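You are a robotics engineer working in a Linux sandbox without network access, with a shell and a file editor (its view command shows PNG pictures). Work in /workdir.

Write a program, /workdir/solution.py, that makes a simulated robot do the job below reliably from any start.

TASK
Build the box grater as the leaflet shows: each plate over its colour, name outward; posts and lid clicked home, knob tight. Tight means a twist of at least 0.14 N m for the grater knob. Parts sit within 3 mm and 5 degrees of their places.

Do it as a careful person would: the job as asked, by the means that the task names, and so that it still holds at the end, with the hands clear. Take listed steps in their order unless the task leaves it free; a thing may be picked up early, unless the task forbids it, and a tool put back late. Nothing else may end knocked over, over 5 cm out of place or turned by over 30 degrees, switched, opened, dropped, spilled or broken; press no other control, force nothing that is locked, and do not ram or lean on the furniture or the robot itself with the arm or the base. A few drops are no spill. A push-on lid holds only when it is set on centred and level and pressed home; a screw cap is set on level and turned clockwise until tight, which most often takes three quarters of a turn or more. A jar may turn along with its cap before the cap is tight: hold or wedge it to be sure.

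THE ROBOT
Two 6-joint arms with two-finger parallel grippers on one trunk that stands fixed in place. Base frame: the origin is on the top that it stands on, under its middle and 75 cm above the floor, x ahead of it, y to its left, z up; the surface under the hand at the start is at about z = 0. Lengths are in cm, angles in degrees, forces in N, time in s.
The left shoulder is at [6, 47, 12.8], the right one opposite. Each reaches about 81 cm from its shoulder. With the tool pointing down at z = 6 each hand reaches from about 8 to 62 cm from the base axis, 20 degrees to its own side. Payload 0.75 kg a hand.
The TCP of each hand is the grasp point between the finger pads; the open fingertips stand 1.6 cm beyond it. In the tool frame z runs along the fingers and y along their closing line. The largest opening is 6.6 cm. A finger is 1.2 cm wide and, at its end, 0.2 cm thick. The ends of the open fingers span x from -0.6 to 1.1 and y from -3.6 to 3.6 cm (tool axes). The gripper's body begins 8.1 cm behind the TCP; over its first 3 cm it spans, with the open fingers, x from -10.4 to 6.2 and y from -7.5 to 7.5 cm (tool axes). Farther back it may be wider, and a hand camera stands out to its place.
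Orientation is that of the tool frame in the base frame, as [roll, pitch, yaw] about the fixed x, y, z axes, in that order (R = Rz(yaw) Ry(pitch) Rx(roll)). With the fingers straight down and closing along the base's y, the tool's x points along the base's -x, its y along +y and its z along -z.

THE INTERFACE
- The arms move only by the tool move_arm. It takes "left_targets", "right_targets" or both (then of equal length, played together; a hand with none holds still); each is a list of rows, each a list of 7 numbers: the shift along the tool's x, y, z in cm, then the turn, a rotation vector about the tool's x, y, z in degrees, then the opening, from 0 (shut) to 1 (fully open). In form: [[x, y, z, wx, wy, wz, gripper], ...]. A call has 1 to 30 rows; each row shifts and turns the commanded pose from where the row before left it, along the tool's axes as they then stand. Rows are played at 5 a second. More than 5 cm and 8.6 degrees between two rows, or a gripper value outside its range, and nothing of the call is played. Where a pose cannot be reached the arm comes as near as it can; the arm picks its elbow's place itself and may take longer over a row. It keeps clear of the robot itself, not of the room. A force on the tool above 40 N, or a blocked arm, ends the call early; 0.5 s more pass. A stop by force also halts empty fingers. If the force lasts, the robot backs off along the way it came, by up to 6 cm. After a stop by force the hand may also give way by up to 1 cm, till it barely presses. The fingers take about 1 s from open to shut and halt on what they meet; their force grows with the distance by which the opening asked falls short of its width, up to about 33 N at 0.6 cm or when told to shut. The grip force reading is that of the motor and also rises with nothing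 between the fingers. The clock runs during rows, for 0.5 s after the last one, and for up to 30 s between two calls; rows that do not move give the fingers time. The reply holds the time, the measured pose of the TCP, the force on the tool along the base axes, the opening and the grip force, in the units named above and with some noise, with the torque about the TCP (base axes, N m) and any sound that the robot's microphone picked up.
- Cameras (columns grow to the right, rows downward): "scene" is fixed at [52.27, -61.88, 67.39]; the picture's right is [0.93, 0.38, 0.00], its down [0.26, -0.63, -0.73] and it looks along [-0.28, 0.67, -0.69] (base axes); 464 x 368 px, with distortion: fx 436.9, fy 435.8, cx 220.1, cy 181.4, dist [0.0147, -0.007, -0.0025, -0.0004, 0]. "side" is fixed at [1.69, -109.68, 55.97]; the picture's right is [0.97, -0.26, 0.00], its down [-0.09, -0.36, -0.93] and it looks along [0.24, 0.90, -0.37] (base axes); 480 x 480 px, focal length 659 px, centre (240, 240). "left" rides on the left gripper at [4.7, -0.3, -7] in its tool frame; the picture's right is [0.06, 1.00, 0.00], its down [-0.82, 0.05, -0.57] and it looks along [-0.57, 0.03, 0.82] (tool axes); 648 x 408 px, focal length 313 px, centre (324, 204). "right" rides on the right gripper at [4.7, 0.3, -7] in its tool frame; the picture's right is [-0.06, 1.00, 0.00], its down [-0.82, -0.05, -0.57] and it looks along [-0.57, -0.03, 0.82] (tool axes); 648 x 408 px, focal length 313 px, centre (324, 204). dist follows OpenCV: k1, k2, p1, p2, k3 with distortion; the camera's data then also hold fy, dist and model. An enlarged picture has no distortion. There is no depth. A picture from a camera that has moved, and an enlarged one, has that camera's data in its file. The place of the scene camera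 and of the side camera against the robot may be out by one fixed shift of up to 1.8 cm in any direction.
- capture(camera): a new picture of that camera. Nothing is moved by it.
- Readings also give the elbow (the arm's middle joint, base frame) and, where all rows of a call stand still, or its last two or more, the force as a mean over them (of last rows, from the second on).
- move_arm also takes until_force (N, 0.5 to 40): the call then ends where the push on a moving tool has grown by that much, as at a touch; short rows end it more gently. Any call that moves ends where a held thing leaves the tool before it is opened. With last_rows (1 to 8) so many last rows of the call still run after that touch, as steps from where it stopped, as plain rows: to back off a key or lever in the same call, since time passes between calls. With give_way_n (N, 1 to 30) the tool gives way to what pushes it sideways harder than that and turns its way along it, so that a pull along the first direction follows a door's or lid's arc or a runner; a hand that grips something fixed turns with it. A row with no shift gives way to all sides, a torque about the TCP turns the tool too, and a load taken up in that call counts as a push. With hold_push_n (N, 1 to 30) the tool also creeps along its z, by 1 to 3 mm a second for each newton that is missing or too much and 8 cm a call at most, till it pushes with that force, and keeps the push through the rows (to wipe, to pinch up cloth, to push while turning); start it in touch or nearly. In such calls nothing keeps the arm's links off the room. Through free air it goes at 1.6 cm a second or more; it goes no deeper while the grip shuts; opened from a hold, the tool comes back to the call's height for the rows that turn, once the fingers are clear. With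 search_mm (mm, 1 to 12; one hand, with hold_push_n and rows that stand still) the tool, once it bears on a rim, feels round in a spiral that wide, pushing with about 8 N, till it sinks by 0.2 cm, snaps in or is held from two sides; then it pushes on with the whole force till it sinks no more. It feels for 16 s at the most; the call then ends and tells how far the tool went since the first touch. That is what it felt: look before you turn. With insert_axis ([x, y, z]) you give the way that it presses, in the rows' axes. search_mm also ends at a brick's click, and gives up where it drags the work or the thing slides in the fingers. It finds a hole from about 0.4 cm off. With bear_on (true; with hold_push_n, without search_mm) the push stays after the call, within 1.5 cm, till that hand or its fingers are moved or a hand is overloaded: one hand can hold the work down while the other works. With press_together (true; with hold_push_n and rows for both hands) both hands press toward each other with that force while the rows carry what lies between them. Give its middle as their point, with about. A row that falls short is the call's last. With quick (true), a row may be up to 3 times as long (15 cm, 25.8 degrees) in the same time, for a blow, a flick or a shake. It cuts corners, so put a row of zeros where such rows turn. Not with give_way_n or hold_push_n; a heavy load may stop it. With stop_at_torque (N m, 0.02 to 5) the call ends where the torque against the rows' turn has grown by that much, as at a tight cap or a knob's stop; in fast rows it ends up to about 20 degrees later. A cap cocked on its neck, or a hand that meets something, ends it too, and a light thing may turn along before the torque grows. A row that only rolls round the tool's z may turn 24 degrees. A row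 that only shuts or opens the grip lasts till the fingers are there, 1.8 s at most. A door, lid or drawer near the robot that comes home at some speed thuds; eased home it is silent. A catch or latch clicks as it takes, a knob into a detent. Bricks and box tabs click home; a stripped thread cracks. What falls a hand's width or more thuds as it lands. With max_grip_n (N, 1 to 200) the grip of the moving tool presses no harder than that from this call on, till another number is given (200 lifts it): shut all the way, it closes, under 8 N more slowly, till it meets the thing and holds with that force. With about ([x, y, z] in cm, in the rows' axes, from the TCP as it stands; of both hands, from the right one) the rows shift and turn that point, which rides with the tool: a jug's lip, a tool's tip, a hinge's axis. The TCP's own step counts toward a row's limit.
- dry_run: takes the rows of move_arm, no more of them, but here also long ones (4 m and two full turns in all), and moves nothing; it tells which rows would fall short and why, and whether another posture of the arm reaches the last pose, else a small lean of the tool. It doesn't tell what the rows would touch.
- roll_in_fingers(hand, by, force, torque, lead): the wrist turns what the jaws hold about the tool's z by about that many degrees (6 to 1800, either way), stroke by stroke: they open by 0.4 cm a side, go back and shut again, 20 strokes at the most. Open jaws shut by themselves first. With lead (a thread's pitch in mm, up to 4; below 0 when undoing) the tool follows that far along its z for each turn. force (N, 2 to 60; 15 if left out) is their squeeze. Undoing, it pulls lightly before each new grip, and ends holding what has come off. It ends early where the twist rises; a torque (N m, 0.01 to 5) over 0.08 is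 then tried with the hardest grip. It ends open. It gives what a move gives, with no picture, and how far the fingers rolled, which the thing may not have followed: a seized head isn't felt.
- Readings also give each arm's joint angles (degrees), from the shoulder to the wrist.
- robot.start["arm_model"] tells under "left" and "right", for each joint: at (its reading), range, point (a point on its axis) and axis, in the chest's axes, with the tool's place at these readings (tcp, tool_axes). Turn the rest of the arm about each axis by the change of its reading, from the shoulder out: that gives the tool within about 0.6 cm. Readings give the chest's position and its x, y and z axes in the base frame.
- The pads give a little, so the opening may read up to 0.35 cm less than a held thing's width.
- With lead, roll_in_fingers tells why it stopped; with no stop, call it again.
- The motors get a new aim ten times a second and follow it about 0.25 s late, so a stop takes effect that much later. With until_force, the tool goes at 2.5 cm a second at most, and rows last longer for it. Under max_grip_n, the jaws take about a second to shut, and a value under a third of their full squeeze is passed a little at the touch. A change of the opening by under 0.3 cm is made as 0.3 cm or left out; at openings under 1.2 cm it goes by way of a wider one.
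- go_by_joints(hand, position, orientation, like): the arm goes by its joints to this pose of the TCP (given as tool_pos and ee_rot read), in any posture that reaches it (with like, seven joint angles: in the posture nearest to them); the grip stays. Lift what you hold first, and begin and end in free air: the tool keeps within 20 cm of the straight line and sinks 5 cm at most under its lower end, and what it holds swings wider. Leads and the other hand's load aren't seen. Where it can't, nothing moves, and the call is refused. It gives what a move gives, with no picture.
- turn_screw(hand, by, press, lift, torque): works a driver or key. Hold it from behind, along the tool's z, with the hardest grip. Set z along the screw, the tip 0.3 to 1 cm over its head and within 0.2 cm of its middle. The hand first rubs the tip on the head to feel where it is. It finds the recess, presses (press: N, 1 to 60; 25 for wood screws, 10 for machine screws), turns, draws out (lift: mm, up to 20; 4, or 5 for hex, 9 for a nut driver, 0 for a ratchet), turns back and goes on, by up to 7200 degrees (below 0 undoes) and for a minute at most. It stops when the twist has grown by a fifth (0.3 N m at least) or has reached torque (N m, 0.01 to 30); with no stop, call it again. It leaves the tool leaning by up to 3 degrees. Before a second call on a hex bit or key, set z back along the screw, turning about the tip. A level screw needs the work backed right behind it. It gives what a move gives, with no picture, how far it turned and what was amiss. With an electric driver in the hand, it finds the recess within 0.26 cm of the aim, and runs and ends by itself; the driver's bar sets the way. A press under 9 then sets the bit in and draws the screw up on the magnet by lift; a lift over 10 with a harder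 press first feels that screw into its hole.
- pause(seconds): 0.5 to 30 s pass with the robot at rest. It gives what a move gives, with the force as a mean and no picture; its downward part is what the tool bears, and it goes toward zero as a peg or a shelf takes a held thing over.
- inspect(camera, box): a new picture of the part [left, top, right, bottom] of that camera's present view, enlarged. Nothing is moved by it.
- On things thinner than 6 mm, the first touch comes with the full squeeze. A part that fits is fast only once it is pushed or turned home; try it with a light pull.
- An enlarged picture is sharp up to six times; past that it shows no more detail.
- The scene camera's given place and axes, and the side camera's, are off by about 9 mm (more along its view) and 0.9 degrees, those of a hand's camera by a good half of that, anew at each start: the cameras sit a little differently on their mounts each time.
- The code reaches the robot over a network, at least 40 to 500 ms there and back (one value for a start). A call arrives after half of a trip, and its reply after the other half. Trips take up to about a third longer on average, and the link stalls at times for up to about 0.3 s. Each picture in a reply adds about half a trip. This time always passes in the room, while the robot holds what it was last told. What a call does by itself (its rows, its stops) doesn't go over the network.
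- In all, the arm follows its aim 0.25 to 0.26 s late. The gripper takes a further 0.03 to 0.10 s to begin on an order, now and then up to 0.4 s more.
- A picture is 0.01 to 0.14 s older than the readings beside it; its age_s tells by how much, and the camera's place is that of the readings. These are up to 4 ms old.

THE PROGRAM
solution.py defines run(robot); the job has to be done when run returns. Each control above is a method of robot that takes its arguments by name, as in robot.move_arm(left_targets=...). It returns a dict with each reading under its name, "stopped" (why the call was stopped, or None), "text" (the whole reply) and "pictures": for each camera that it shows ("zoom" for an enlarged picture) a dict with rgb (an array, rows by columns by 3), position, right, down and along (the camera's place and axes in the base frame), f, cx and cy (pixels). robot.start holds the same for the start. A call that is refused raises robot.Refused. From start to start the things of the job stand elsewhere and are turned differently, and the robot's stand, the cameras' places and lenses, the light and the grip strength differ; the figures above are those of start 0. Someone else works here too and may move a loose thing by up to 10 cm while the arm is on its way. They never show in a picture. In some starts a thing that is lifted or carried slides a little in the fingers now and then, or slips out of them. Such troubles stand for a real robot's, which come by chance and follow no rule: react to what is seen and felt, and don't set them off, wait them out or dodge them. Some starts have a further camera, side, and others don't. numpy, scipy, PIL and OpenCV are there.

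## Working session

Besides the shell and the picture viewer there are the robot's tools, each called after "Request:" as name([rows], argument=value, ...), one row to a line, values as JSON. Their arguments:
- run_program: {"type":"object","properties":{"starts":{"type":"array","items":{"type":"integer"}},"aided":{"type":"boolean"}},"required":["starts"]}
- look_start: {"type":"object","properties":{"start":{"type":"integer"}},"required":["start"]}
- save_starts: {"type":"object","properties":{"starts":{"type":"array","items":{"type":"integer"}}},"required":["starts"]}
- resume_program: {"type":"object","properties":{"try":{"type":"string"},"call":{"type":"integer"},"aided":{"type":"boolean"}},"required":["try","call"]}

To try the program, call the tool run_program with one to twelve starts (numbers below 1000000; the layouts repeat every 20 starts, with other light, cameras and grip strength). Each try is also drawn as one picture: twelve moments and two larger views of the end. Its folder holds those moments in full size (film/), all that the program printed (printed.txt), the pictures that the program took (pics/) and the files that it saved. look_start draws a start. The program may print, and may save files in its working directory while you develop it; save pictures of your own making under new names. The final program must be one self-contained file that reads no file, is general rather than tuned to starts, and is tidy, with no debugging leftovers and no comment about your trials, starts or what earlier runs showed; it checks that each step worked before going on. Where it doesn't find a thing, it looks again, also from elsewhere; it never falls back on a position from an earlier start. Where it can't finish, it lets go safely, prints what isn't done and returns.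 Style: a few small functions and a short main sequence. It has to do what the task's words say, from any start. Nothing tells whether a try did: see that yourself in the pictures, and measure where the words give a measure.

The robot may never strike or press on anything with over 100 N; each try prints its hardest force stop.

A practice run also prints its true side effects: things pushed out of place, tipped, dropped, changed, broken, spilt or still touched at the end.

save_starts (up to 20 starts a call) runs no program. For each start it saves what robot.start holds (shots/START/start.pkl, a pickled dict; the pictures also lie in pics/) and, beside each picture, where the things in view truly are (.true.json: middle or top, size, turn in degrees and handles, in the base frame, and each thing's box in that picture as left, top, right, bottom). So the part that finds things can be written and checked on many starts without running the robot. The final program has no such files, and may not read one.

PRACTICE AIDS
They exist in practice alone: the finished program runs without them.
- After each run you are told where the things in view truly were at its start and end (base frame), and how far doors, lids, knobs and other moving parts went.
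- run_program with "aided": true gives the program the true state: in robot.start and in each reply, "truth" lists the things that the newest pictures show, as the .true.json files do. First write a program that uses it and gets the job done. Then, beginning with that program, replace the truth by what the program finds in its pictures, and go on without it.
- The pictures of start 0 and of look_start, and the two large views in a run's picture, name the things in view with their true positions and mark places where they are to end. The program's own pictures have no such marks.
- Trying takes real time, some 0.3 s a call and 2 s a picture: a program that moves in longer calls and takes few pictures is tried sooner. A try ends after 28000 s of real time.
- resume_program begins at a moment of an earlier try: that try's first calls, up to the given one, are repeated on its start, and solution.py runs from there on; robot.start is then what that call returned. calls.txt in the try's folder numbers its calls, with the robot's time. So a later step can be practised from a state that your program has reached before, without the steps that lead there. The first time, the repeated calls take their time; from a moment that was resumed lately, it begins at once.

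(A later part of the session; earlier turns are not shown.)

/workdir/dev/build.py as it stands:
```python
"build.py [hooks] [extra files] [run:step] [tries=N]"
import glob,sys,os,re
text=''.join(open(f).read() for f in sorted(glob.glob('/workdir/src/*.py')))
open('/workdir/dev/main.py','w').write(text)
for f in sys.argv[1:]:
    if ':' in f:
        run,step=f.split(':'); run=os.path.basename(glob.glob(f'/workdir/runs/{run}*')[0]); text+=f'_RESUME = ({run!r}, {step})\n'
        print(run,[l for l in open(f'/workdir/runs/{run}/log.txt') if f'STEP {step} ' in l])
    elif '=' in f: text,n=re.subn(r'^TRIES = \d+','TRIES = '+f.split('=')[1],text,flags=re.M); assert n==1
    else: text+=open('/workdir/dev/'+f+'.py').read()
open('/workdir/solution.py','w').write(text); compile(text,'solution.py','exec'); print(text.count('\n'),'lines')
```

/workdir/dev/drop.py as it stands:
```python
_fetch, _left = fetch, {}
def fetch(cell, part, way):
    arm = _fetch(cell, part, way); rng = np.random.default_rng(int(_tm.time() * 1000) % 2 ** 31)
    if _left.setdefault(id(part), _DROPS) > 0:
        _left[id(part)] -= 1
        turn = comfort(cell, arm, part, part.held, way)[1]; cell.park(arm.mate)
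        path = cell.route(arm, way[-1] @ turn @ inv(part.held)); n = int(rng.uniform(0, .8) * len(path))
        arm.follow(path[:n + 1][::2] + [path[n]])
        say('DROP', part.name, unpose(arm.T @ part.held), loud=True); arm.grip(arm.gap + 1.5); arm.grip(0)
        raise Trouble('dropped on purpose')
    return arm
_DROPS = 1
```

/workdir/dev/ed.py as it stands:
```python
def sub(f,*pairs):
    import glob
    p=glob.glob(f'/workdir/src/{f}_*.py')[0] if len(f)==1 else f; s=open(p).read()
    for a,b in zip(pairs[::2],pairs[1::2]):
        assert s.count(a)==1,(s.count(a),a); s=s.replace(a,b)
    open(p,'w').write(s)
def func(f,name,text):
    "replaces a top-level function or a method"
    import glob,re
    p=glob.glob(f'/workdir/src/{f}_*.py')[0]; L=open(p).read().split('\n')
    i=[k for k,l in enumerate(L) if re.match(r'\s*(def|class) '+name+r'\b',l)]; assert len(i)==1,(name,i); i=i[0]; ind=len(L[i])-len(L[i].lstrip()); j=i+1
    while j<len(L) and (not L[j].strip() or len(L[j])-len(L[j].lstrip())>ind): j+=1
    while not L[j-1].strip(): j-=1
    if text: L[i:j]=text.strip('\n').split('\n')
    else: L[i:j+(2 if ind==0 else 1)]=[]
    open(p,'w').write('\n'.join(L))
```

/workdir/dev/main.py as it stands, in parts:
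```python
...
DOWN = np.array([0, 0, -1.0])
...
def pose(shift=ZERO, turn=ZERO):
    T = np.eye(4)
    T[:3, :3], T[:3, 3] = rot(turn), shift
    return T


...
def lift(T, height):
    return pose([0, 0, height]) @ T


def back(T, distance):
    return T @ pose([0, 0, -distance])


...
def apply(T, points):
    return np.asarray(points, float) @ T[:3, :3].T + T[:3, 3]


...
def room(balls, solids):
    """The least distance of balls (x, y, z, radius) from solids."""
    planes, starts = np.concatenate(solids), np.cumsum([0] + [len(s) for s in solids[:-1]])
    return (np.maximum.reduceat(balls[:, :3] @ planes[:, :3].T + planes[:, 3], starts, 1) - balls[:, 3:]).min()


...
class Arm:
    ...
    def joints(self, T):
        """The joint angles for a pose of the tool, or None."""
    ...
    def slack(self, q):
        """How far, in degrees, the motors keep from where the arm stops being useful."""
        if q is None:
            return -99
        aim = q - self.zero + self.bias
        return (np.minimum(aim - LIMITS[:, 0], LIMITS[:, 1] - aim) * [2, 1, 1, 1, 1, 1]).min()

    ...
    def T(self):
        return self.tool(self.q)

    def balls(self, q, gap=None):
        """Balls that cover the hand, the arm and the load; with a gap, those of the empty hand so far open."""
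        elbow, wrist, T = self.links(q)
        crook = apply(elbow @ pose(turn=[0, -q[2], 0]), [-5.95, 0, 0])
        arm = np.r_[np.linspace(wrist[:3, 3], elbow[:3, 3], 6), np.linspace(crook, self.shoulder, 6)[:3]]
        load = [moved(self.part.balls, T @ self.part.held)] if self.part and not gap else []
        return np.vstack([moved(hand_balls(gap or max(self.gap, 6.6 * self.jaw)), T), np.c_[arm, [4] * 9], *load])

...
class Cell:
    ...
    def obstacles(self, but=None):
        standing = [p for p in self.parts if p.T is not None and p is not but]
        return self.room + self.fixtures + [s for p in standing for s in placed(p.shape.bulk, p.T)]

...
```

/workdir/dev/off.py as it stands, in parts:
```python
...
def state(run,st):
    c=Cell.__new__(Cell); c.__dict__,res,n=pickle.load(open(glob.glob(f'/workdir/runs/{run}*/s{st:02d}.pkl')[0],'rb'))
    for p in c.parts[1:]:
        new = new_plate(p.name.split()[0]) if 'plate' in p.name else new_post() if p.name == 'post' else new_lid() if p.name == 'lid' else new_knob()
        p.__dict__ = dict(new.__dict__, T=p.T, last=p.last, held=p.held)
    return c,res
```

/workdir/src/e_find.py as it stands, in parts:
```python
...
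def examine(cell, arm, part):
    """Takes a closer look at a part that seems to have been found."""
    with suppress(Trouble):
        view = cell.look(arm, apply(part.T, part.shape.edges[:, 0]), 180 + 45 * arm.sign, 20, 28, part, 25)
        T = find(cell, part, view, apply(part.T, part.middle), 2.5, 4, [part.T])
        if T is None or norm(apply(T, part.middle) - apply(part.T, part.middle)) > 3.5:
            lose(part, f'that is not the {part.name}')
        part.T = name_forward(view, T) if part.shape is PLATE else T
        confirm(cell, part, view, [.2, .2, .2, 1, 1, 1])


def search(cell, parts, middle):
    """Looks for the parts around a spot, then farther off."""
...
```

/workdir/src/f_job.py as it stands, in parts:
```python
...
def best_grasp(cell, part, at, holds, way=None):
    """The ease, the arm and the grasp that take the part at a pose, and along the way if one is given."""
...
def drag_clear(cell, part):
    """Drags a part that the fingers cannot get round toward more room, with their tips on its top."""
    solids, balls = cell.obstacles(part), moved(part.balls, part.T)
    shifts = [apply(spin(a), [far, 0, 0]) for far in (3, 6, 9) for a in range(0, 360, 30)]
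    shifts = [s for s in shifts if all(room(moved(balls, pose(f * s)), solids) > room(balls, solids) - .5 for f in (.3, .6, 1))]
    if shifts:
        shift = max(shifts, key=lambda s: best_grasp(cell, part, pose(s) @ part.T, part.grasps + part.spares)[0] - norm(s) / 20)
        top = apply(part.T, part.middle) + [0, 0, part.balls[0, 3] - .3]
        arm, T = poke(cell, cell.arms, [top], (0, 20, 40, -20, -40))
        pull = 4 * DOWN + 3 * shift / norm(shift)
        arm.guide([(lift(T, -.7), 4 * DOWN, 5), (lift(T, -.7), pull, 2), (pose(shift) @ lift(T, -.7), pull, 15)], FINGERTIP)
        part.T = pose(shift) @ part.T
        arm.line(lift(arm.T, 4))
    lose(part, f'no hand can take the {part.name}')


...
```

```bash
cd /workdir; dev/lg 053_start30 50 200 150
```

```text
[51 110s] STEP 4 install post
[56 142s] find post 24 [33.3 -0.5 8. ] [ 34.76 -4.83 1.63 -73.11 69.4 71.68] 0.6
[58 146s] find post 25 [33.3 -0.5 0. ] [ 34.86 -0.52 1.64 -72.71 67.69 72.04] 3.1
[60 152s] find post 26 [34.28 7.46 1.56] [ 34.8 -0.29 1.12 -74.22 67.03 69.85] 0.6
[60 152s] fit confirm post [26] [ 0.03 -0.03 0.01 -0.14 -0.17 -0.27] 0.98 51 at [34.83 -0.27 1.09]
[63 166s] poke left [33.25 7.71 3.21] z [ 0.64 -0. -0.77] x [-0.77 0. -0.64] [ 69.81 24.49 102.13 -51.31 50.71 102.53]
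[64 172s] guide -4.0 [-0.8 -0.4 0.12]
[65 174s] TROUBLE install post Trouble('no hand can take the post')
[70 186s] find post 27 [31.27 2.51 0.88] [ 34.89 -2.86 1.77 -73.43 66.34 73.16] 0.6
[72 190s] find post 28 [31.83 -5.47 0. ] [ 34.56 -0.49 0.91 -74.81 60.58 69.7 ] 3.4
[74 197s] find post 29 [33.75 7.47 1.12] [ 34.65 -0.5 1.03 -73.21 64.07 74.38] 0.7
[74 197s] fit confirm post [29] [ 0.06 -0.03 -0.02 -0.2 -0.33 0.29] 1.0 65 at [34.68 -0.52 0.97]
[77 209s] poke left [32.75 7.77 3.58] z [ 0.6 -0.22 -0.77] x [-0.72 0.26 -0.64] [ 67.08 18.07 112.43 -57.3 33.68 91.69]
[78 215s] guide -4.0 [-1.2 -0.62 -0.26]
[79 217s] TROUBLE install post Trouble('no hand can take the post')
[84 230s] find post 30 [30.72 2.22 1.25] [ 33.53 -3.17 1.6 -75.33 68.94 70.45] 0.7
[84 230s] fit confirm post [30] [ 0.11 -0.08 0.07 -0.82 -1.04 0.06] 0.84 62 at [33.6 -3.11 1.49]
[88 246s] poke left [32.32 4.85 3.78] z [ 0.34 0. -0.94] x [0.94 0. 0.34] [ 65.25 27.84 87.56 -21.5 58.13 -104.46]
[89 252s] guide -4.0 [ 0.5 -0.21 0.92]
[90 253s] TROUBLE install post Trouble('no hand can take the post')
[95 268s] find post 31 [27.67 1.85 1.18] [ 28.55 -3.45 1.21 -71.09 68.07 73.54] 0.7
[95 268s] fit confirm post [31] [ 0.08 -0.05 0.04 -0.1 -0.21 -0.12] 0.99 68 at [28.59 -3.41 1.13]
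[100 285s] poke left [28.03 4.57 3.94] z [ 0. 0. -1.] x [1. 0. 0.] [ 62.46 29.37 81.89 0.01 69. -117.4 ]
[101 290s] guide -4.0 [0.51 0.25 0.95]
[102 292s] TROUBLE install post Trouble('no hand can take the post')
[108 308s] find post 32 [28.03 1.57 1.24] [ 29.05 -6. 0.93 -70.34 67.11 74.56] 0.7
[108 308s] fit confirm post [32] [ 0.04 -0.02 0. -0.06 -0.12 0.03] 1.0 61 at [29.07 -5.99 0.89]
[108 308s] take post right z [-0.03 0.03 -1. ] x [ 0.08 -1. -0.03]
[110 312s] fit confirm post [33] [-0.51 0.4 0.01 0.86 1.38 -1.74] 1.0 62 at [28.69 -6.03 1.42]
[114 319s] gap 1.74 grip 24.9
[117 327s] fit measure post [34] [-0.05 -0.05 -0.09 0.55 0.1 0.07] 1.0 34 at [28.26 -6. 28.56]
[117 327s] held [ 0.08 -0.07 -0.05 -0.07 0.1 0.55]
[117 327s] take post left z [-0.03 -0.89 -0.45] x [-0.97 0.13 -0.2 ]
[119 331s] fit confirm post [35] [-0.44 -0.36 0.33 0.27 0.65 -1.58] 1.0 49 at [28.56 -6.45 28.92]
[122 336s] gap 1.72 grip 25.2
[127 347s] fit measure post [36] [-0.11 0.15 0.01 0.13 -0.67 -0. ] 1.0 24 at [ 20.88 -16.33 5.96]
[127 347s] held [ 0.03 -0.21 -0.13 -0.23 0.13 0.63]
[130 354s] fit watch grater [37] [-0.06 -0.51 -0.03 0.05 0.11 -1.7 ] 1.0 53 at [ 25.54 -12.77 -0.03]
[132 358s] fit watch grater [38] [ 0.02 -0.49 -0.02 0. -0.04 -1.85] 1.0 70 at [ 25.62 -12.75 -0.02]
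[132 358s] fit align post [37, 38] [ 0.22 0.19 -0.22 0.01 -0.74 1.25] 0.99 175 at [ 21.35 -16.6 3.96]
[132 358s] held [ 0.27 0.1 -0.1 -1.43 -0. 0.26]
[135 369s] guide -3.0 [-0.02 0.17 -0.3 ]
[136 371s] guide -10.0 [-0. -0.03 0.18]
[137 372s] guide -16.0 [-0.04 -0.12 0.14]
[138 374s] ! ['heard: snap']
[138 374s] guide -21.0 [-0.1 0.27 -0.07]
[142 380s] fit confirm post [39] [-0.24 0.04 0.25 0.3 0.61 -3.39] 1.0 49 at [ 20.56 -16.81 1.48]
[143 386s] END real 224 cpu 19
```

```bash
cd /workdir; cat > dev/e4.py <<'E'
from ed import *
sub('e','apply(part.T, part.middle), 2.5, 4, [part.T])','apply(part.T, part.middle), 6, 4, [part.T])')
sub('f','''pull = 4 * DOWN + 3 * shift / norm(shift)''','pull = 6 * DOWN + 2 * shift / norm(shift)','[(lift(T, -.7), 4 * DOWN, 5), (lift(T, -.7), pull, 2), (pose','[(lift(T, -.7), 6 * DOWN, 6), (pose')
sub('/workdir/dev/drop.py','_left.setdefault(id(part), _DROPS) > 0','_left.setdefault(id(part), int(rng.random() < _DROPS[part.name.split()[-1]])) > 0','_DROPS = 1',"_DROPS = dict(post=.2, plate=.3, lid=.5, knob=.7)")
E
cd dev; python3 e4.py; cd ..; python3 dev/build.py hooks drop tries=8
```

```text
1439 lines
```

Request:
run_program(starts=[0,1,2,3,4,6,8,9,31,34])

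```text
start 0: the program ran to its end; ended at 405 s after 166 calls; force stops 0; side effects: none; picture: runs/054_start0/film.png
truly, at the start (base frame, cm): grater base middle [31.0, -12.0, 1.5], turned -90.0 degrees; coarse grating plate middle [37.2, -29.6, 7.3], turned -90.0 degrees; medium grating plate middle [25.2, -29.6, 7.3], turned -90.0 degrees; fine grating plate middle [43.2, -29.6, 7.3], turned -90.0 degrees; zest grating plate middle [31.2, -29.6, 7.3], turned -90.0 degrees; grooved post middle [43.6, 16.3, 8.8], turned -89.0 degrees; grooved post middle [43.7, 11.3, 8.8], turned -89.0 degrees; grooved post middle [43.8, 6.3, 8.8], turned -89.0 degrees; grooved post middle [43.9, 1.3, 8.8], turned -89.0 degrees; grater lid middle [31.6, 9.8, 3.0], turned -3.0 degrees; grater knob middle [35.6, 26.7, 1.9], turned 64.0 degrees; grater frame board middle [35.2, 8.6, 1.4], turned -89.0 degrees; grater plate board middle [34.5, -33.6, 1.4], turned -90.0 degrees; grater leaflet middle [61.0, -13.1, 13.3], turned -91.0 degrees
truly, at the end (base frame, cm): grater base middle [30.8, -11.9, 1.5], turned -90.0 degrees; coarse grating plate middle [37.2, -29.6, 7.3], turned -90.0 degrees; medium grating plate middle [25.2, -29.6, 7.3], turned -90.0 degrees; fine grating plate middle [43.2, -29.6, 7.3], turned -90.0 degrees; zest grating plate middle [31.2, -29.6, 7.3], turned -90.0 degrees; grooved post middle [26.3, -16.4, 9.4], turned -90.0 degrees; grooved post middle [35.3, -16.4, 9.4], turned -90.0 degrees; grooved post middle [50.2, 0.2, 0.9], turned 159.0 degrees; grooved post middle [43.9, 1.3, 8.8], turned -89.0 degrees; grater lid middle [31.6, 9.8, 3.0], turned -3.0 degrees; grater knob middle [35.6, 26.7, 1.9], turned 64.0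 degrees; grater plate board middle [34.5, -33.6, 1.4], turned -90.0 degrees; grater frame board middle [35.2, 8.6, 1.4], turned -89.0 degrees; grater leaflet middle [61.0, -13.2, 13.3], turned -91.0 degrees; checked towel middle [64.1, 35.4, 1.9], its own corners [[60.2, 45.6, 0.1], [54.8, 36.1, 0.1], [71.9, 30.1, 1.0], [72.2, 33.5, 0.1]], 22% lying open
[111 250s] DROP post [42.63  7.54  5.13  1.38  0.82  2.86]
[113 253s] TROUBLE install post Trouble('dropped on purpose')
[138 330s] TROUBLE install post Trouble('no hand can take the post')
[155 383s] TROUBLE install post Trouble('no room for the hand')
[157 386s] TROUBLE install post Trouble('no room for the hand')
[159 390s] TROUBLE install post Trouble('no room for the hand')
[161 394s] TROUBLE install post Trouble('no room for the hand')
[163 398s] TROUBLE install post Trouble('no room for the hand')
[165 401s] TROUBLE install post Trouble('no room for the hand')
Stopped, as no room for the hand. Not done: post, post, lid, knob, blue plate, yellow plate, red plate, orange plate
[166 405s] END real 500 cpu 92

start 1: the program ran to its end; ended at 802 s after 328 calls; force stops 0; side effects: gr coarse is still touched; picture: runs/054_start1/film.png
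truly, at the start (base frame, cm): grater base middle [31.0, -12.0, 1.5], turned -90.0 degrees; coarse grating plate middle [38.5, -30.5, 7.3], turned -92.0 degrees; medium grating plate middle [26.5, -30.0, 7.3], turned -92.0 degrees; fine grating plate middle [44.5, -30.8, 7.3], turned -92.0 degrees; zest grating plate middle [32.5, -30.3, 7.3], turned -92.0 degrees; grooved post middle [43.0, 17.1, 8.8], turned -90.0 degrees; grooved post middle [43.0, 12.1, 8.8], turned -90.0 degrees; grooved post middle [43.0, 7.1, 8.8], turned -90.0 degrees; grooved post middle [43.0, 2.1, 8.8], turned -90.0 degrees; grater lid middle [31.3, 15.0, 3.0], turned -171.0 degrees; grater knob middle [43.7, 29.5, 1.9], turned -2.0 degrees; grater frame board middle [34.5, 9.6, 1.4], turned -90.0 degrees; grater plate board middle [35.6, -34.4, 1.4], turned -92.0 degrees; grater leaflet middle [61.6, -14.1, 13.3], turned -89.0 degrees; checked towel middle [64.1, 35.4, 1.9], its own corners [[60.2, 45.6, 0.1], [54.9, 36.1, 0.1], [71.9, 30.1, 1.0], [72.2, 33.5, 0.1]], 22% lying open
truly, at the end (base frame, cm): grater base middle [30.9, -12.0, 1.5], turned -91.0 degrees; coarse grating plate middle [33.0, -24.3, 30.3], turned 25.0 degrees; medium grating plate middle [30.9, -16.5, 9.5], turned -1.0 degrees; fine grating plate middle [35.5, -12.0, 9.5], turned 89.0 degrees; zest grating plate middle [31.0, -7.5, 9.5], turned 179.0 degrees; grooved post middle [26.3, -16.4, 9.4], turned -91.0 degrees; grooved post middle [35.3, -16.6, 9.4], turned -91.0 degrees; grooved post middle [26.5, -7.4, 9.4], turned -91.0 degrees; grooved post middle [35.5, -7.6, 9.4], turned -90.0 degrees; grater lid middle [31.3, 15.0, 3.0], turned -171.0 degrees; grater knob middle [43.7, 29.5, 1.9], turned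 -2.0 degrees; grater plate board middle [35.7, -34.4, 1.4], turned -92.0 degrees; grater frame board middle [34.5, 9.6, 1.4], turned -90.0 degrees; grater leaflet middle [61.6, -14.1, 13.3], turned -89.0 degrees; checked towel middle [64.1, 35.4, 1.9], its own corners [[60.2, 45.6, 0.1], [54.9, 36.1, 0.1], [71.9, 30.1, 1.0], [72.2, 33.5, 0.1]], 22% lying open
[137 332s] DROP post [43.07  2.07  3.56  1.32 -0.03 -3.63]
[139 334s] TROUBLE install post Trouble('dropped on purpose')
[148 360s] TROUBLE install post Trouble('the post is not over its place')
[175 426s] DROP blue plate [ 47.23 -30.19  12.86  -8.08  -1.   177.9 ]
[177 428s] TROUBLE install blue plate Trouble('dropped on purpose')
[270 646s] DROP red plate [ 39.29 -29.05  18.72  -5.48   3.39 176.96]
[272 648s] TROUBLE install red plate Trouble('dropped on purpose')
[290 699s] TROUBLE install red plate Trouble('no hand can take the red plate')
[299 729s] TROUBLE install red plate Trouble('no hand can take the red plate')
[307 758s] TROUBLE install red plate Trouble('no hand can take the red plate')
[324 791s] TROUBLE install red plate Trouble('the red plate cannot be passed on')
[325 794s] TROUBLE install red plate Trouble('the red plate cannot be passed on')
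[326 796s] TROUBLE install red plate Trouble('the red plate cannot be passed on')
[327 798s] TROUBLE install red plate Trouble('the red plate cannot be passed on')
Stopped, as the red plate cannot be passed on. Not done: lid, knob, red plate
[328 802s] END real 1009 cpu 75

start 2: the program ran to its end; ended at 589 s after 257 calls; force stops 0; side effects: none; picture: runs/054_start2/film.png
truly, at the start (base frame, cm): grater base middle [26.0, -7.0, 1.5], turned -90.0 degrees; coarse grating plate middle [32.6, -26.5, 7.3], turned -87.0 degrees; medium grating plate middle [20.6, -27.2, 7.3], turned -87.0 degrees; fine grating plate middle [38.5, -26.2, 7.3], turned -87.0 degrees; zest grating plate middle [26.6, -26.8, 7.3], turned -87.0 degrees; grooved post middle [38.0, 22.1, 8.8], turned -90.0 degrees; grooved post middle [38.0, 17.1, 8.8], turned -90.0 degrees; grooved post middle [38.0, 12.1, 8.8], turned -90.0 degrees; grooved post middle [38.0, 7.1, 8.8], turned -90.0 degrees; grater lid middle [24.5, 10.6, 3.0], turned -90.0 degrees; grater knob middle [11.6, 32.8, 1.9], turned -150.0 degrees; grater frame board middle [29.5, 14.6, 1.4], turned -90.0 degrees; grater plate board middle [30.1, -30.6, 1.4], turned -87.0 degrees; grater leaflet middle [56.5, -4.1, 13.3], turned -89.0 degrees; checked towel middle [59.1, 40.4, 1.9], its own corners [[55.2, 50.6, 0.1], [49.8, 41.1, 0.1], [66.9, 35.1, 1.0], [67.2, 38.5, 0.1]], 22% lying open
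truly, at the end (base frame, cm): grater base middle [27.0, -7.8, 1.5], turned -90.0 degrees; coarse grating plate middle [32.6, -26.5, 7.3], turned -87.0 degrees; medium grating plate middle [11.7, 3.2, 0.4], turned -152.0 degrees; fine grating plate middle [31.4, -7.9, 9.5], turned 90.0 degrees; zest grating plate middle [26.6, -26.8, 7.3], turned -87.0 degrees; grooved post middle [22.4, -12.3, 9.4], turned -90.0 degrees; grooved post middle [31.4, -12.3, 9.4], turned -91.0 degrees; grooved post middle [22.5, -3.3, 9.4], turned -90.0 degrees; grooved post middle [31.5, -3.3, 9.4], turned -90.0 degrees; grater lid middle [24.5, 10.6, 3.0], turned -90.0 degrees; grater knob middle [11.6, 32.8, 1.9], turned -150.0 degrees; grater plate board middle [30.1, -30.6, 1.4], turned -87.0 degrees; grater frame board middle [29.5, 14.6, 1.4], turned -90.0 degrees; checked towel middle [59.1, 40.4, 1.9], its own corners [[55.2, 50.6, 0.1], [49.8, 41.1, 0.1], [66.9, 35.1, 1.0], [67.2, 38.5, 0.1]], 22% lying open; grater leaflet middle [56.5, -4.1, 13.3], turned -89.0 degrees
[155 345s] TROUBLE install post Trouble('the post is not over its place')
[209 464s] DROP orange plate [ 26.7  -10.91  30.45  13.43  -2.03 -98.17]
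[211 466s] TROUBLE install orange plate Trouble('dropped on purpose')
[224 503s] TROUBLE install orange plate Trouble('no hand can take the orange plate')
[246 569s] TROUBLE install orange plate Trouble('no room for the hand')
[248 575s] TROUBLE install orange plate Trouble('no room for the hand')
[250 578s] TROUBLE install orange plate Trouble('no room for the hand')
[252 580s] TROUBLE install orange plate Trouble('no room for the hand')
[254 582s] TROUBLE install orange plate Trouble('no room for the hand')
[256 585s] TROUBLE install orange plate Trouble('no room for the hand')
Stopped, as no room for the hand. Not done: lid, knob, yellow plate, red plate, orange plate
[257 589s] END real 746 cpu 88

start 3: the program ran to its end; ended at 283 s after 117 calls; force stops 7, the hardest at 40 N; side effects: none; picture: runs/054_start3/film.png
truly, at the start (base frame, cm): grater base middle [31.0, -7.0, 1.5], turned -90.0 degrees; coarse grating plate middle [39.7, -25.8, 7.3], turned -90.0 degrees; medium grating plate middle [27.7, -25.8, 7.3], turned -90.0 degrees; fine grating plate middle [45.7, -25.9, 7.3], turned -90.0 degrees; zest grating plate middle [33.7, -25.8, 7.3], turned -90.0 degrees; grooved post middle [43.0, 22.1, 8.8], turned -90.0 degrees; grooved post middle [43.0, 17.1, 8.8], turned -90.0 degrees; grooved post middle [43.0, 12.1, 8.8], turned -90.0 degrees; grooved post middle [43.0, 7.1, 8.8], turned -90.0 degrees; grater lid middle [29.5, 10.6, 3.0], turned -90.0 degrees; grater knob middle [42.9, 33.5, 1.9], turned 43.0 degrees; grater frame board middle [34.5, 14.6, 1.4], turned -90.0 degrees; grater plate board middle [36.9, -29.8, 1.4], turned -90.0 degrees; grater leaflet middle [61.6, -9.2, 13.3], turned -89.0 degrees
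truly, at the end (base frame, cm): grater base middle [31.2, -6.5, 1.5], turned -92.0 degrees; coarse grating plate middle [39.7, -25.8, 7.3], turned -90.0 degrees; medium grating plate middle [27.7, -25.8, 7.3], turned -90.0 degrees; fine grating plate middle [45.7, -25.9, 7.3], turned -90.0 degrees; zest grating plate middle [33.7, -25.8, 7.3], turned -90.0 degrees; grooved post middle [32.7, -4.4, 3.9], turned -69.0 degrees; grooved post middle [43.0, 17.1, 8.8], turned -90.0 degrees; grooved post middle [43.0, 12.1, 8.8], turned -90.0 degrees; grooved post middle [43.0, 7.1, 8.8], turned -90.0 degrees; grater lid middle [29.5, 10.6, 3.0], turned -90.0 degrees; grater knob middle [42.9, 33.5, 1.9], turned 43.0 degrees; grater plate board middle [36.9, -29.8, 1.4], turned -90.0 degrees; grater frame board middle [34.5, 14.6, 1.4], turned -90.0 degrees; grater leaflet middle [61.6, -9.2, 13.3], turned -89.0 degrees; checked towel middle [64.1, 40.4, 1.9], its own corners [[60.2, 50.6, 0.1], [54.9, 41.1, 0.1], [71.9, 35.1, 1.0], [72.2, 38.5, 0.1]], 22% lying open
[60 149s] DROP post [33.07  5.3  17.68  8.88  4.06 -0.6 ]
[62 152s] TROUBLE install post Trouble('dropped on purpose')
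[78 199s] TROUBLE install post Trouble('stopped in row 11 (right hand): the force on the tool passed its limit at 40 N (the readings are from after the stop); the commanded pose is now the me
[84 212s] TROUBLE install post Trouble('stopped in row 11 (right hand): the force on the tool passed its limit at 40 N (the readings are from after the stop); the commanded pose is now the me
[90 224s] TROUBLE install post Trouble('stopped in row 12 (right hand): the force on the tool passed its limit at 40 N (the readings are from after the stop); the commanded pose is now the me
[96 236s] TROUBLE install post Trouble('stopped in row 13 (right hand): the force on the tool passed its limit at 40 N (the readings are from after the stop); the commanded pose is now the me
[102 249s] TROUBLE install post Trouble('stopped in row 11 (right hand): the force on the tool passed its limit at 40 N (the readings are from after the stop); the commanded pose is now the me
[109 262s] TROUBLE install post Trouble('stopped in row 12 (right hand): the force on the tool passed its limit at 40 N (the readings are from after the stop); the commanded pose is now the me
[115 276s] TROUBLE install post Trouble('stopped in row 13 (right hand): the force on the tool passed its limit at 40 N (the readings are from after the stop); the commanded pose is now the me
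Stopped, as stopped in row 13 (right hand): the force on the tool passed its limit at 40 N (the readings are from after the stop); the commanded pose is now the measured one. Not done: post, post, post, post, lid, knob, blue plate, yellow plate, red plate, orange plate
[117 283s] END real 350 cpu 61

start 4: the program ran to its end; ended at 1003 s after 402 calls; force stops 0; side effects: none; picture: runs/054_start4/film.png
truly, at the start (base frame, cm): grater base middle [31.8, -5.8, 1.5], turned -88.0 degrees; coarse grating plate middle [37.9, -26.2, 7.3], turned -93.0 degrees; medium grating plate middle [25.9, -25.6, 7.3], turned -93.0 degrees; fine grating plate middle [43.9, -26.4, 7.3], turned -93.0 degrees; zest grating plate middle [31.9, -25.9, 7.3], turned -93.0 degrees; grooved post middle [42.7, 22.3, 8.8], turned -89.0 degrees; grooved post middle [42.7, 17.3, 8.8], turned -89.0 degrees; grooved post middle [42.8, 12.3, 8.8], turned -89.0 degrees; grooved post middle [42.8, 7.3, 8.8], turned -89.0 degrees; grater lid middle [29.3, 10.6, 3.0], turned -89.0 degrees; grater knob middle [40.4, 34.8, 1.9], turned 104.0 degrees; grater plate board middle [35.0, -30.0, 1.4], turned -93.0 degrees; grater frame board middle [34.3, 14.7, 1.4], turned -89.0 degrees; grater leaflet middle [61.7, -10.6, 13.3], turned -92.0 degrees
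truly, at the end (base frame, cm): grater base middle [32.3, -5.9, 1.5], turned -72.0 degrees; coarse grating plate middle [37.9, -26.1, 7.3], turned -93.0 degrees; medium grating plate middle [33.7, -10.2, 9.5], turned 18.0 degrees; fine grating plate middle [36.5, -4.5, 9.5], turned 108.0 degrees; zest grating plate middle [26.6, -49.1, 0.4], turned -22.0 degrees; grooved post middle [29.4, -11.5, 9.4], turned -73.0 degrees; grooved post middle [37.9, -8.7, 9.4], turned -73.0 degrees; grooved post middle [26.6, -3.0, 9.4], turned -72.0 degrees; grooved post middle [35.2, -0.2, 9.4], turned -72.0 degrees; grater lid middle [21.8, 11.2, 3.0], turned -88.0 degrees; grater knob middle [40.4, 34.8, 1.9], turned 104.0 degrees; grater plate board middle [35.0, -30.0, 1.4], turned -93.0 degrees; grater frame board middle [34.2, 14.7, 1.4], turned -89.0 degrees; grater leaflet middle [61.7, -10.6, 13.3], turned -92.0 degrees; checked towel middle [64.1, 40.4, 1.9], its own corners [[60.2, 50.6, 0.1], [54.8, 41.1, 0.1], [71.9, 35.1, 1.0], [72.2, 38.5, 0.1]], 22% lying open
[72 177s] DROP post [41.28 17.08 21.3   6.79 -0.09 10.77]
[74 179s] TROUBLE install post Trouble('dropped on purpose')
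[86 216s] TROUBLE install post Trouble('no hand can take the post')
[123 298s] TROUBLE install post Trouble('the post does not go in')
[131 316s] TROUBLE install post Trouble('the post is not over its place')
[142 341s] TROUBLE install post Trouble('the post does not go in')
[296 676s] DROP yellow plate [ 35.11 -23.26  21.37  -5.51  10.53 156.3 ]
[298 679s] TROUBLE install yellow plate Trouble('dropped on purpose')
[322 752s] TROUBLE install yellow plate Trouble('the yellow plate is not to be found')
[333 789s] TROUBLE install yellow plate Trouble('no hand can take the yellow plate')
[356 861s] TROUBLE install yellow plate Trouble('no hand can take the yellow plate')
[385 948s] TROUBLE install yellow plate Trouble('the yellow plate is not where it was')
[391 965s] TROUBLE install yellow plate Trouble('the yellow plate is not where it was')
[396 981s] TROUBLE install yellow plate Trouble('the yellow plate is not where it was')
[401 997s] TROUBLE install yellow plate Trouble('the yellow plate is not where it was')
Stopped, as the yellow plate is not where it was. Not done: lid, knob, yellow plate, red plate
[402 1003s] END real 1203 cpu 172

start 6: the program ran to its end; ended at 388 s after 155 calls; force stops 0; side effects: none; picture: runs/054_start6/film.png
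truly, at the start (base frame, cm): grater base middle [33.4, -6.2, 1.5], turned -89.0 degrees; coarse grating plate middle [37.2, -24.6, 7.3], turned -90.0 degrees; medium grating plate middle [25.2, -24.6, 7.3], turned -90.0 degrees; fine grating plate middle [43.2, -24.6, 7.3], turned -90.0 degrees; zest grating plate middle [31.2, -24.6, 7.3], turned -90.0 degrees; grooved post middle [43.5, 22.5, 8.8], turned -90.0 degrees; grooved post middle [43.6, 17.5, 8.8], turned -90.0 degrees; grooved post middle [43.6, 12.5, 8.8], turned -90.0 degrees; grooved post middle [43.6, 7.5, 8.8], turned -90.0 degrees; grater lid middle [30.1, 10.9, 3.0], turned -90.0 degrees; grater knob middle [37.6, 26.3, 2.7], turned -7.0 degrees; grater plate board middle [34.5, -28.6, 1.4], turned -90.0 degrees; grater frame board middle [35.1, 14.9, 1.4], turned -90.0 degrees; grater leaflet middle [63.1, -3.8, 13.3], turned -90.0 degrees
truly, at the end (base frame, cm): grater base middle [31.5, -7.6, 1.5], turned -89.0 degrees; coarse grating plate middle [37.2, -24.6, 7.3], turned -90.0 degrees; medium grating plate middle [25.2, -24.6, 7.3], turned -90.0 degrees; fine grating plate middle [43.2, -24.6, 7.3], turned -90.0 degrees; zest grating plate middle [31.2, -24.6, 7.3], turned -90.0 degrees; grooved post middle [27.0, -12.2, 9.4], turned -90.0 degrees; grooved post middle [41.9, -8.0, 0.9], turned -170.0 degrees; grooved post middle [43.6, 12.5, 8.8], turned -90.0 degrees; grooved post middle [43.6, 7.5, 8.8], turned -90.0 degrees; grater lid middle [30.1, 10.9, 3.0], turned -90.0 degrees; grater knob middle [37.6, 26.3, 2.7], turned -7.0 degrees; grater plate board middle [34.5, -28.6, 1.4], turned -90.0 degrees; grater frame board middle [35.1, 14.9, 1.4], turned -90.0 degrees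; checked towel middle [64.1, 40.4, 1.9], its own corners [[60.2, 50.6, 0.1], [54.8, 41.1, 0.1], [71.9, 35.1, 1.0], [72.2, 38.5, 0.1]], 22% lying open
[99 231s] DROP post [39.75  3.2  21.3   6.42  3.23 -1.13]
[101 234s] TROUBLE install post Trouble('dropped on purpose')
[115 277s] TROUBLE install post Trouble('no hand can take the post')
[124 306s] TROUBLE install post Trouble('out of reach')
[128 313s] TROUBLE install post Trouble('out of reach')
[133 321s] TROUBLE install post Trouble('out of reach')
[137 328s] TROUBLE install post Trouble('out of reach')
[144 351s] TROUBLE install post Trouble('no hand can take the post')
[154 383s] TROUBLE install post Trouble('no hand can take the post')
Stopped, as no hand can take the post. Not done: post, post, post, lid, knob, blue plate, yellow plate, red plate, orange plate
[155 388s] END real 458 cpu 62

start 8: the program ran to its end; ended at 524 s after 214 calls; force stops 0; side effects: none; picture: runs/054_start8/film.png
truly, at the start (base frame, cm): grater base middle [31.0, -12.0, 1.5], turned -90.0 degrees; coarse grating plate middle [39.1, -31.0, 7.3], turned -90.0 degrees; medium grating plate middle [27.1, -30.9, 7.3], turned -90.0 degrees; fine grating plate middle [45.1, -31.0, 7.3], turned -90.0 degrees; zest grating plate middle [33.1, -31.0, 7.3], turned -90.0 degrees; grooved post middle [41.9, 16.2, 8.8], turned -91.0 degrees; grooved post middle [41.8, 11.2, 8.8], turned -91.0 degrees; grooved post middle [41.7, 6.2, 8.8], turned -91.0 degrees; grooved post middle [41.6, 1.2, 8.8], turned -91.0 degrees; grater lid middle [25.8, 22.0, 2.8], turned -119.0 degrees; grater knob middle [44.4, 28.2, 1.9], turned -26.0 degrees; grater frame board middle [33.3, 8.8, 1.4], turned -91.0 degrees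; grater plate board middle [36.4, -35.0, 1.4], turned -90.0 degrees; grater leaflet middle [62.0, -12.9, 13.3], turned -89.0 degrees; checked towel middle [64.1, 35.4, 1.9], its own corners [[60.2, 45.6, 0.1], [54.8, 36.1, 0.1], [71.9, 30.1, 1.0], [72.2, 33.5, 0.1]], 22% lying open
truly, at the end (base frame, cm): grater base middle [30.9, -11.8, 1.5], turned -88.0 degrees; coarse grating plate middle [39.1, -31.0, 7.3], turned -90.0 degrees; medium grating plate middle [18.9, -27.3, 0.8], turned -17.0 degrees; fine grating plate middle [35.4, -11.7, 9.5], turned 92.0 degrees; zest grating plate middle [33.1, -31.0, 7.3], turned -90.0 degrees; grooved post middle [26.5, -16.5, 9.4], turned -88.0 degrees; grooved post middle [35.5, -16.2, 9.4], turned -88.0 degrees; grooved post middle [26.2, -7.5, 9.4], turned -88.0 degrees; grooved post middle [35.2, -7.2, 9.4], turned -88.0 degrees; grater lid middle [25.8, 22.0, 2.8], turned -119.0 degrees; grater knob middle [44.4, 28.2, 1.9], turned -26.0 degrees; grater plate board middle [36.4, -35.0, 1.4], turned -90.0 degrees; grater frame board middle [33.2, 8.9, 1.4], turned -91.0 degrees; grater leaflet middle [62.0, -12.9, 13.3], turned -89.0 degrees; checked towel middle [64.1, 35.4, 1.9], its own corners [[60.2, 45.6, 0.1], [54.8, 36.1, 0.1], [71.9, 30.1, 1.0], [72.2, 33.5, 0.1]], 22% lying open
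[178 436s] DROP orange plate [  27.89  -23.43   24.22    0.96    2.12 -120.85]
[180 438s] TROUBLE install orange plate Trouble('dropped on purpose')
[192 472s] TROUBLE install orange plate Trouble('no hand can take the orange plate')
[203 506s] TROUBLE install orange plate Trouble('no room for the hand')
[205 509s] TROUBLE install orange plate Trouble('no room for the hand')
[207 512s] TROUBLE install orange plate Trouble('no room for the hand')
[209 516s] TROUBLE install orange plate Trouble('no room for the hand')
[211 518s] TROUBLE install orange plate Trouble('no room for the hand')
[213 521s] TROUBLE install orange plate Trouble('no room for the hand')
Stopped, as no room for the hand. Not done: lid, knob, yellow plate, red plate, orange plate
[214 524s] END real 648 cpu 65

start 9: the program ran to its end; ended at 625 s after 286 calls; force stops 0; side effects: none; picture: runs/054_start9/film.png
truly, at the start (base frame, cm): grater base middle [26.0, -12.0, 1.5], turned -90.0 degrees; coarse grating plate middle [32.2, -29.6, 7.3], turned -90.0 degrees; medium grating plate middle [20.2, -29.6, 7.3], turned -90.0 degrees; fine grating plate middle [38.2, -29.6, 7.3], turned -90.0 degrees; zest grating plate middle [26.2, -29.6, 7.3], turned -90.0 degrees; grooved post middle [36.6, 16.4, 8.8], turned -94.0 degrees; grooved post middle [36.3, 11.5, 8.8], turned -94.0 degrees; grooved post middle [36.0, 6.5, 8.8], turned -94.0 degrees; grooved post middle [35.6, 1.5, 8.8], turned -94.0 degrees; grater lid middle [16.4, 17.5, 2.8], turned -108.0 degrees; grater knob middle [27.8, 15.5, 2.7], turned -9.0 degrees; grater plate board middle [29.5, -33.6, 1.4], turned -90.0 degrees; grater frame board middle [27.6, 9.5, 1.4], turned -94.0 degrees; grater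 leaflet middle [56.6, -22.3, 13.3], turned -93.0 degrees
truly, at the end (base frame, cm): grater base middle [26.1, -11.9, 1.5], turned -90.0 degrees; coarse grating plate middle [21.6, -11.9, 9.5], turned -91.0 degrees; medium grating plate middle [26.0, -16.5, 9.5], turned -1.0 degrees; fine grating plate middle [30.6, -11.9, 9.5], turned 90.0 degrees; zest grating plate middle [26.1, -7.4, 9.5], turned 179.0 degrees; grooved post middle [21.6, -16.4, 9.4], turned -90.0 degrees; grooved post middle [30.6, -16.5, 9.4], turned -90.0 degrees; grooved post middle [21.6, -7.4, 9.4], turned -89.0 degrees; grooved post middle [30.6, -7.5, 9.4], turned -90.0 degrees; grater lid middle [9.9, 7.9, 2.1], turned 9.0 degrees; grater knob middle [27.8, 15.5, 2.7], turned -9.0 degrees; grater plate board middle [29.5, -33.6, 1.4], turned -90.0 degrees; grater leaflet middle [56.6, -22.3, 13.3], turned -93.0 degrees; grater frame board middle [27.6, 9.5, 1.4], turned -94.0 degrees; checked towel middle [59.1, 35.4, 1.9], its own corners [[55.2, 45.6, 0.1], [49.9, 36.1, 0.1], [66.9, 30.1, 1.0], [67.2, 33.5, 0.1]], 22% lying open
[262 564s] DROP lid [ 22.49   0.89  21.59 -16.61 -13.44 134.4 ]
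[264 567s] TROUBLE install lid Trouble('dropped on purpose')
[273 593s] TROUBLE install lid Trouble('no room for the hand')
[275 596s] TROUBLE install lid Trouble('no room for the hand')
[277 601s] TROUBLE install lid Trouble('no room for the hand')
[279 606s] TROUBLE install lid Trouble('no room for the hand')
[281 611s] TROUBLE install lid Trouble('no room for the hand')
[283 616s] TROUBLE install lid Trouble('no room for the hand')
[285 620s] TROUBLE install lid Trouble('no room for the hand')
Stopped, as no room for the hand. Not done: lid, knob
[286 625s] END real 821 cpu 75

start 31: the program ran to its end; ended at 867 s after 370 calls; force stops 0; side effects: none; picture: runs/054_start31/film.png
truly, at the start (base frame, cm): grater base middle [31.0, -12.0, 1.5], turned -90.0 degrees; coarse grating plate middle [38.7, -30.4, 7.3], turned -93.0 degrees; medium grating plate middle [26.7, -29.8, 7.3], turned -93.0 degrees; fine grating plate middle [44.7, -30.7, 7.3], turned -93.0 degrees; zest grating plate middle [32.7, -30.1, 7.3], turned -93.0 degrees; grooved post middle [44.5, 16.5, 8.8], turned -89.0 degrees; grooved post middle [44.6, 11.5, 8.8], turned -89.0 degrees; grooved post middle [44.7, 6.5, 8.8], turned -89.0 degrees; grooved post middle [44.8, 1.5, 8.8], turned -89.0 degrees; grater lid middle [23.8, 12.8, 3.0], turned 66.0 degrees; grater knob middle [37.5, 15.7, 2.7], turned 137.0 degrees; grater frame board middle [36.2, 8.8, 1.4], turned -89.0 degrees; grater plate board middle [35.7, -34.3, 1.4], turned -93.0 degrees; grater leaflet middle [61.8, -14.2, 13.3], turned -93.0 degrees
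truly, at the end (base frame, cm): grater base middle [30.9, -11.7, 1.5], turned -90.0 degrees; coarse grating plate middle [26.4, -11.6, 9.5], turned -90.0 degrees; medium grating plate middle [30.9, -16.1, 9.5], turned 0.0 degrees; fine grating plate middle [35.4, -11.6, 9.5], turned 90.0 degrees; zest grating plate middle [30.9, -7.2, 9.5], turned 180.0 degrees; grooved post middle [26.3, -16.2, 9.4], turned -90.0 degrees; grooved post middle [35.3, -16.2, 9.4], turned -90.0 degrees; grooved post middle [26.4, -7.2, 9.4], turned -90.0 degrees; grooved post middle [35.4, -7.2, 9.4], turned -89.0 degrees; grater lid middle [30.9, -11.7, 18.8], turned 89.0 degrees; grater knob middle [37.3, 49.1, 2.4], turned -11.0 degrees; grater plate board middle [35.7, -34.3, 1.4], turned -93.0 degrees; grater frame board middle [36.2, 8.8, 1.4], turned -89.0 degrees; grater leaflet middle [61.8, -14.2, 13.3], turned -93.0 degrees; checked towel middle [64.1, 35.4, 1.9], its own corners [[60.2, 45.6, 0.1], [54.9, 36.1, 0.1], [71.9, 30.1, 1.0], [72.2, 33.5, 0.1]], 22% lying open
[132 319s] DROP post [38.38 -5.3   5.39  0.23 -0.01  0.69]
[134 322s] TROUBLE install post Trouble('dropped on purpose')
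[280 648s] DROP lid [26.2  13.85 13.22  2.68 -4.36 62.93]
[282 650s] TROUBLE install lid Trouble('dropped on purpose')
[315 725s] DROP knob [31.36 -3.59 25.44  9.89 -5.24 53.86]
[317 728s] TROUBLE install knob Trouble('dropped on purpose')
[346 808s] TROUBLE install knob Trouble('the knob is not to be found')
[359 846s] TROUBLE install knob Trouble('no room for the hand')
[361 850s] TROUBLE install knob Trouble('no room for the hand')
[363 853s] TROUBLE install knob Trouble('no room for the hand')
[365 857s] TROUBLE install knob Trouble('no room for the hand')
[367 860s] TROUBLE install knob Trouble('no room for the hand')
[369 863s] TROUBLE install knob Trouble('no room for the hand')
Stopped, as no room for the hand. Not done: knob
[370 866s] END real 1113 cpu 91

start 34: the program ran to its end; ended at 458 s after 214 calls; force stops 0; side effects: gr medium is still touched; picture: runs/054_start34/film.png
truly, at the start (base frame, cm): grater base middle [26.7, -11.5, 1.5], turned -86.0 degrees; coarse grating plate middle [33.5, -30.9, 7.3], turned -90.0 degrees; medium grating plate middle [21.5, -30.9, 7.3], turned -90.0 degrees; fine grating plate middle [39.5, -31.0, 7.3], turned -90.0 degrees; zest grating plate middle [27.5, -30.9, 7.3], turned -90.0 degrees; grooved post middle [39.0, 17.6, 8.8], turned -87.0 degrees; grooved post middle [39.2, 12.6, 8.8], turned -87.0 degrees; grooved post middle [39.5, 7.6, 8.8], turned -87.0 degrees; grooved post middle [39.7, 2.6, 8.8], turned -87.0 degrees; grater lid middle [21.4, 6.7, 3.0], turned -170.0 degrees; grater knob middle [30.1, 29.7, 1.9], turned -163.0 degrees; grater plate board middle [30.8, -34.9, 1.4], turned -90.0 degrees; grater frame board middle [30.8, 9.6, 1.4], turned -87.0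 degrees; grater leaflet middle [57.0, -11.6, 13.3], turned -91.0 degrees; checked towel middle [59.1, 35.4, 1.9], its own corners [[55.2, 45.6, 0.1], [49.9, 36.1, 0.1], [66.9, 30.1, 1.0], [67.2, 33.5, 0.1]], 22% lying open
truly, at the end (base frame, cm): grater base middle [26.6, -11.5, 1.5], turned -87.0 degrees; coarse grating plate middle [33.4, -30.9, 7.3], turned -90.0 degrees; medium grating plate middle [16.3, -37.4, 4.2], turned 31.0 degrees; fine grating plate middle [31.1, -11.1, 9.5], turned 94.0 degrees; zest grating plate middle [27.4, -30.9, 7.3], turned -90.0 degrees; grooved post middle [22.4, -16.2, 9.4], turned -87.0 degrees; grooved post middle [31.4, -15.7, 9.4], turned -87.0 degrees; grooved post middle [21.9, -7.2, 9.4], turned -86.0 degrees; grooved post middle [30.9, -6.7, 9.4], turned -86.0 degrees; grater lid middle [21.4, 6.7, 3.0], turned -170.0 degrees; grater knob middle [30.1, 29.7, 1.9], turned -163.0 degrees; grater plate board middle [30.8, -34.9, 1.4], turned -90.0 degrees; grater frame board middle [30.9, 9.7, 1.4], turned -87.0 degrees; grater leaflet middle [57.0, -11.6, 13.3], turned -91.0 degrees; checked towel middle [59.1, 35.4, 1.9], its own corners [[55.2, 45.6, 0.1], [49.9, 36.1, 0.1], [66.9, 30.1, 1.0], [67.2, 33.5, 0.1]], 22% lying open
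[191 415s] DROP orange plate [ 22.03 -30.97   6.68  -4.02   1.01 179.58]
[193 418s] TROUBLE install orange plate Trouble('dropped on purpose')
[201 437s] TROUBLE install orange plate Trouble('no room for the hand')
[203 442s] TROUBLE install orange plate Trouble('no room for the hand')
[205 444s] TROUBLE install orange plate Trouble('no room for the hand')
[207 447s] TROUBLE install orange plate Trouble('no room for the hand')
[209 449s] TROUBLE install orange plate Trouble('no room for the hand')
[211 452s] TROUBLE install orange plate Trouble('no room for the hand')
[213 454s] TROUBLE install orange plate Trouble('no room for the hand')
Stopped, as no room for the hand. Not done: lid, knob, yellow plate, red plate, orange plate
[214 458s] END real 617 cpu 56
```

```bash
cd /workdir; cat > dev/t3.py <<'E'
from off import *
import re
def case(st,call):
    run=f'054_start{st}'; L=[l for l in open(f'/workdir/runs/{run}/log.txt') if int(l[1:].split()[0])<=call]
    step=int([l for l in L if 'STEP' in l][-1].split('STEP')[1].split()[0]); c,res=state(run,step)
    l=[l for l in L if ' find ' in l and 'None' not in l][-1]; x=np.array(re.findall(r'\[([^\]]*)\]',l)[-1].split(),float)
    name=re.search(r'find ([a-z ]+) \d',l).group(1); part=[p for p in c.parts if p.name==name][0]; part.T=pose(x[:3],x[3:]); part.last=part.T
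    return c,part
if __name__=='__main__':
  for st,call in (0,155),(1,290),(1,310),(2,224),(2,246),(3,78),(4,333),(4,385),(6,115),(6,124),(8,192),(8,203),(9,273),(31,359),(34,201):
    c,p=case(st,call); H=p.spares+p.grasps; e,arm,g=best_grasp(c,p,p.T,H); T=p.T@g.T; q=arm.joints(T)
    arm.jaw=min(1,(g.width+2.4)/6.6); arm.gap=0; qb=arm.joints(back(T,5))
    print(st,call,p.name,apply(p.T,p.middle),'axis',p.T[:3,2],'ease %.2f'%e,arm.side,[k for k,h in enumerate(H) if h is g],'slack %.0f %.0f'%(arm.slack(q),arm.slack(qb)), 'room %.2f'%room(arm.balls(q,g.width+2),c.obstacles(p)) if q is not None else None, 'back %.2f'%room(arm.balls(qb),c.obstacles()) if qb is not None else None)
E
python3 dev/t3.py; dev/lg 054_start3 70 79 150
```

```text
0 155 post [49.94  0.35  0.54] axis [-0.05 -1.    0.02] ease -0.59 right [52] slack -8 -7 room -11.98 back -13.99
1 290 red plate [ 32.64 -43.07   0.83] axis [-0.19  0.98 -0.01] ease -0.31 right [7] slack 7 7 room -0.64 back 2.76
1 310 red plate [ 33.53 -43.35   0.62] axis [-0.2   0.98 -0.02] ease -0.22 right [7] slack 7 7 room -0.55 back 2.45
2 224 orange plate [13.27 -0.39  0.56] axis [ 0.82 -0.57  0.04] ease -0.24 right [3] slack -2 -2 room -0.11 back 0.02
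2 246 orange plate [-18.33  31.47   1.06] axis [-1.   -0.01  0.03] ease -7.08 right [19] slack -99 -99 None None
3 78 post [25.03 -8.33  1.06] axis [ 0.02 -1.   -0.03] ease -0.05 right [30] slack 1 3 room -0.36 back 2.50
4 333 yellow plate [ 19.07 -55.93   0.37] axis [-0.44 -0.9  -0.01] ease -5.00 right [7] slack -56 -56 room 0.06 back 4.20
4 385 yellow plate [ 25.24 -50.67   7.45] axis [-0.    0.09  1.  ] ease 1.40 right [10] slack 14 21 room 7.29 back 2.16
6 115 post [40.43 -6.81  0.18] axis [ 0.05 -1.    0.04] ease -0.50 right [35] slack -1 -6 room -8.37 back -8.55
6 124 post [39.69 -5.96  1.03] axis [-0.   -1.   -0.01] ease -0.41 right [26] slack 11 -3 room -0.76 back 0.72
8 192 orange plate [ 18.48 -28.65   0.89] axis [-0.25 -0.97 -0.  ] ease -0.30 right [7] slack -3 2 room 0.72 back 2.22
8 203 orange plate [-11.34 -10.78   0.94] axis [-0.01 -1.    0.  ] ease -6.34 right [7] slack -71 -68 room 0.40 back 3.40
9 273 lid [25.79 -9.96  2.63] axis [0.26 0.08 0.96] ease -0.58 right [52] slack -7 -6 room -3.38 back -0.87
31 359 knob [67.62 -6.7   1.61] axis [-0.19  0.97  0.14] ease -0.66 right [27] slack -7 1 room -8.32 back -8.07
34 201 orange plate [ 14.39 -37.52   7.12] axis [-0.16 -0.09  0.98] ease -0.46 right [17] slack -5 -4 room 0.27 back 1.24
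```

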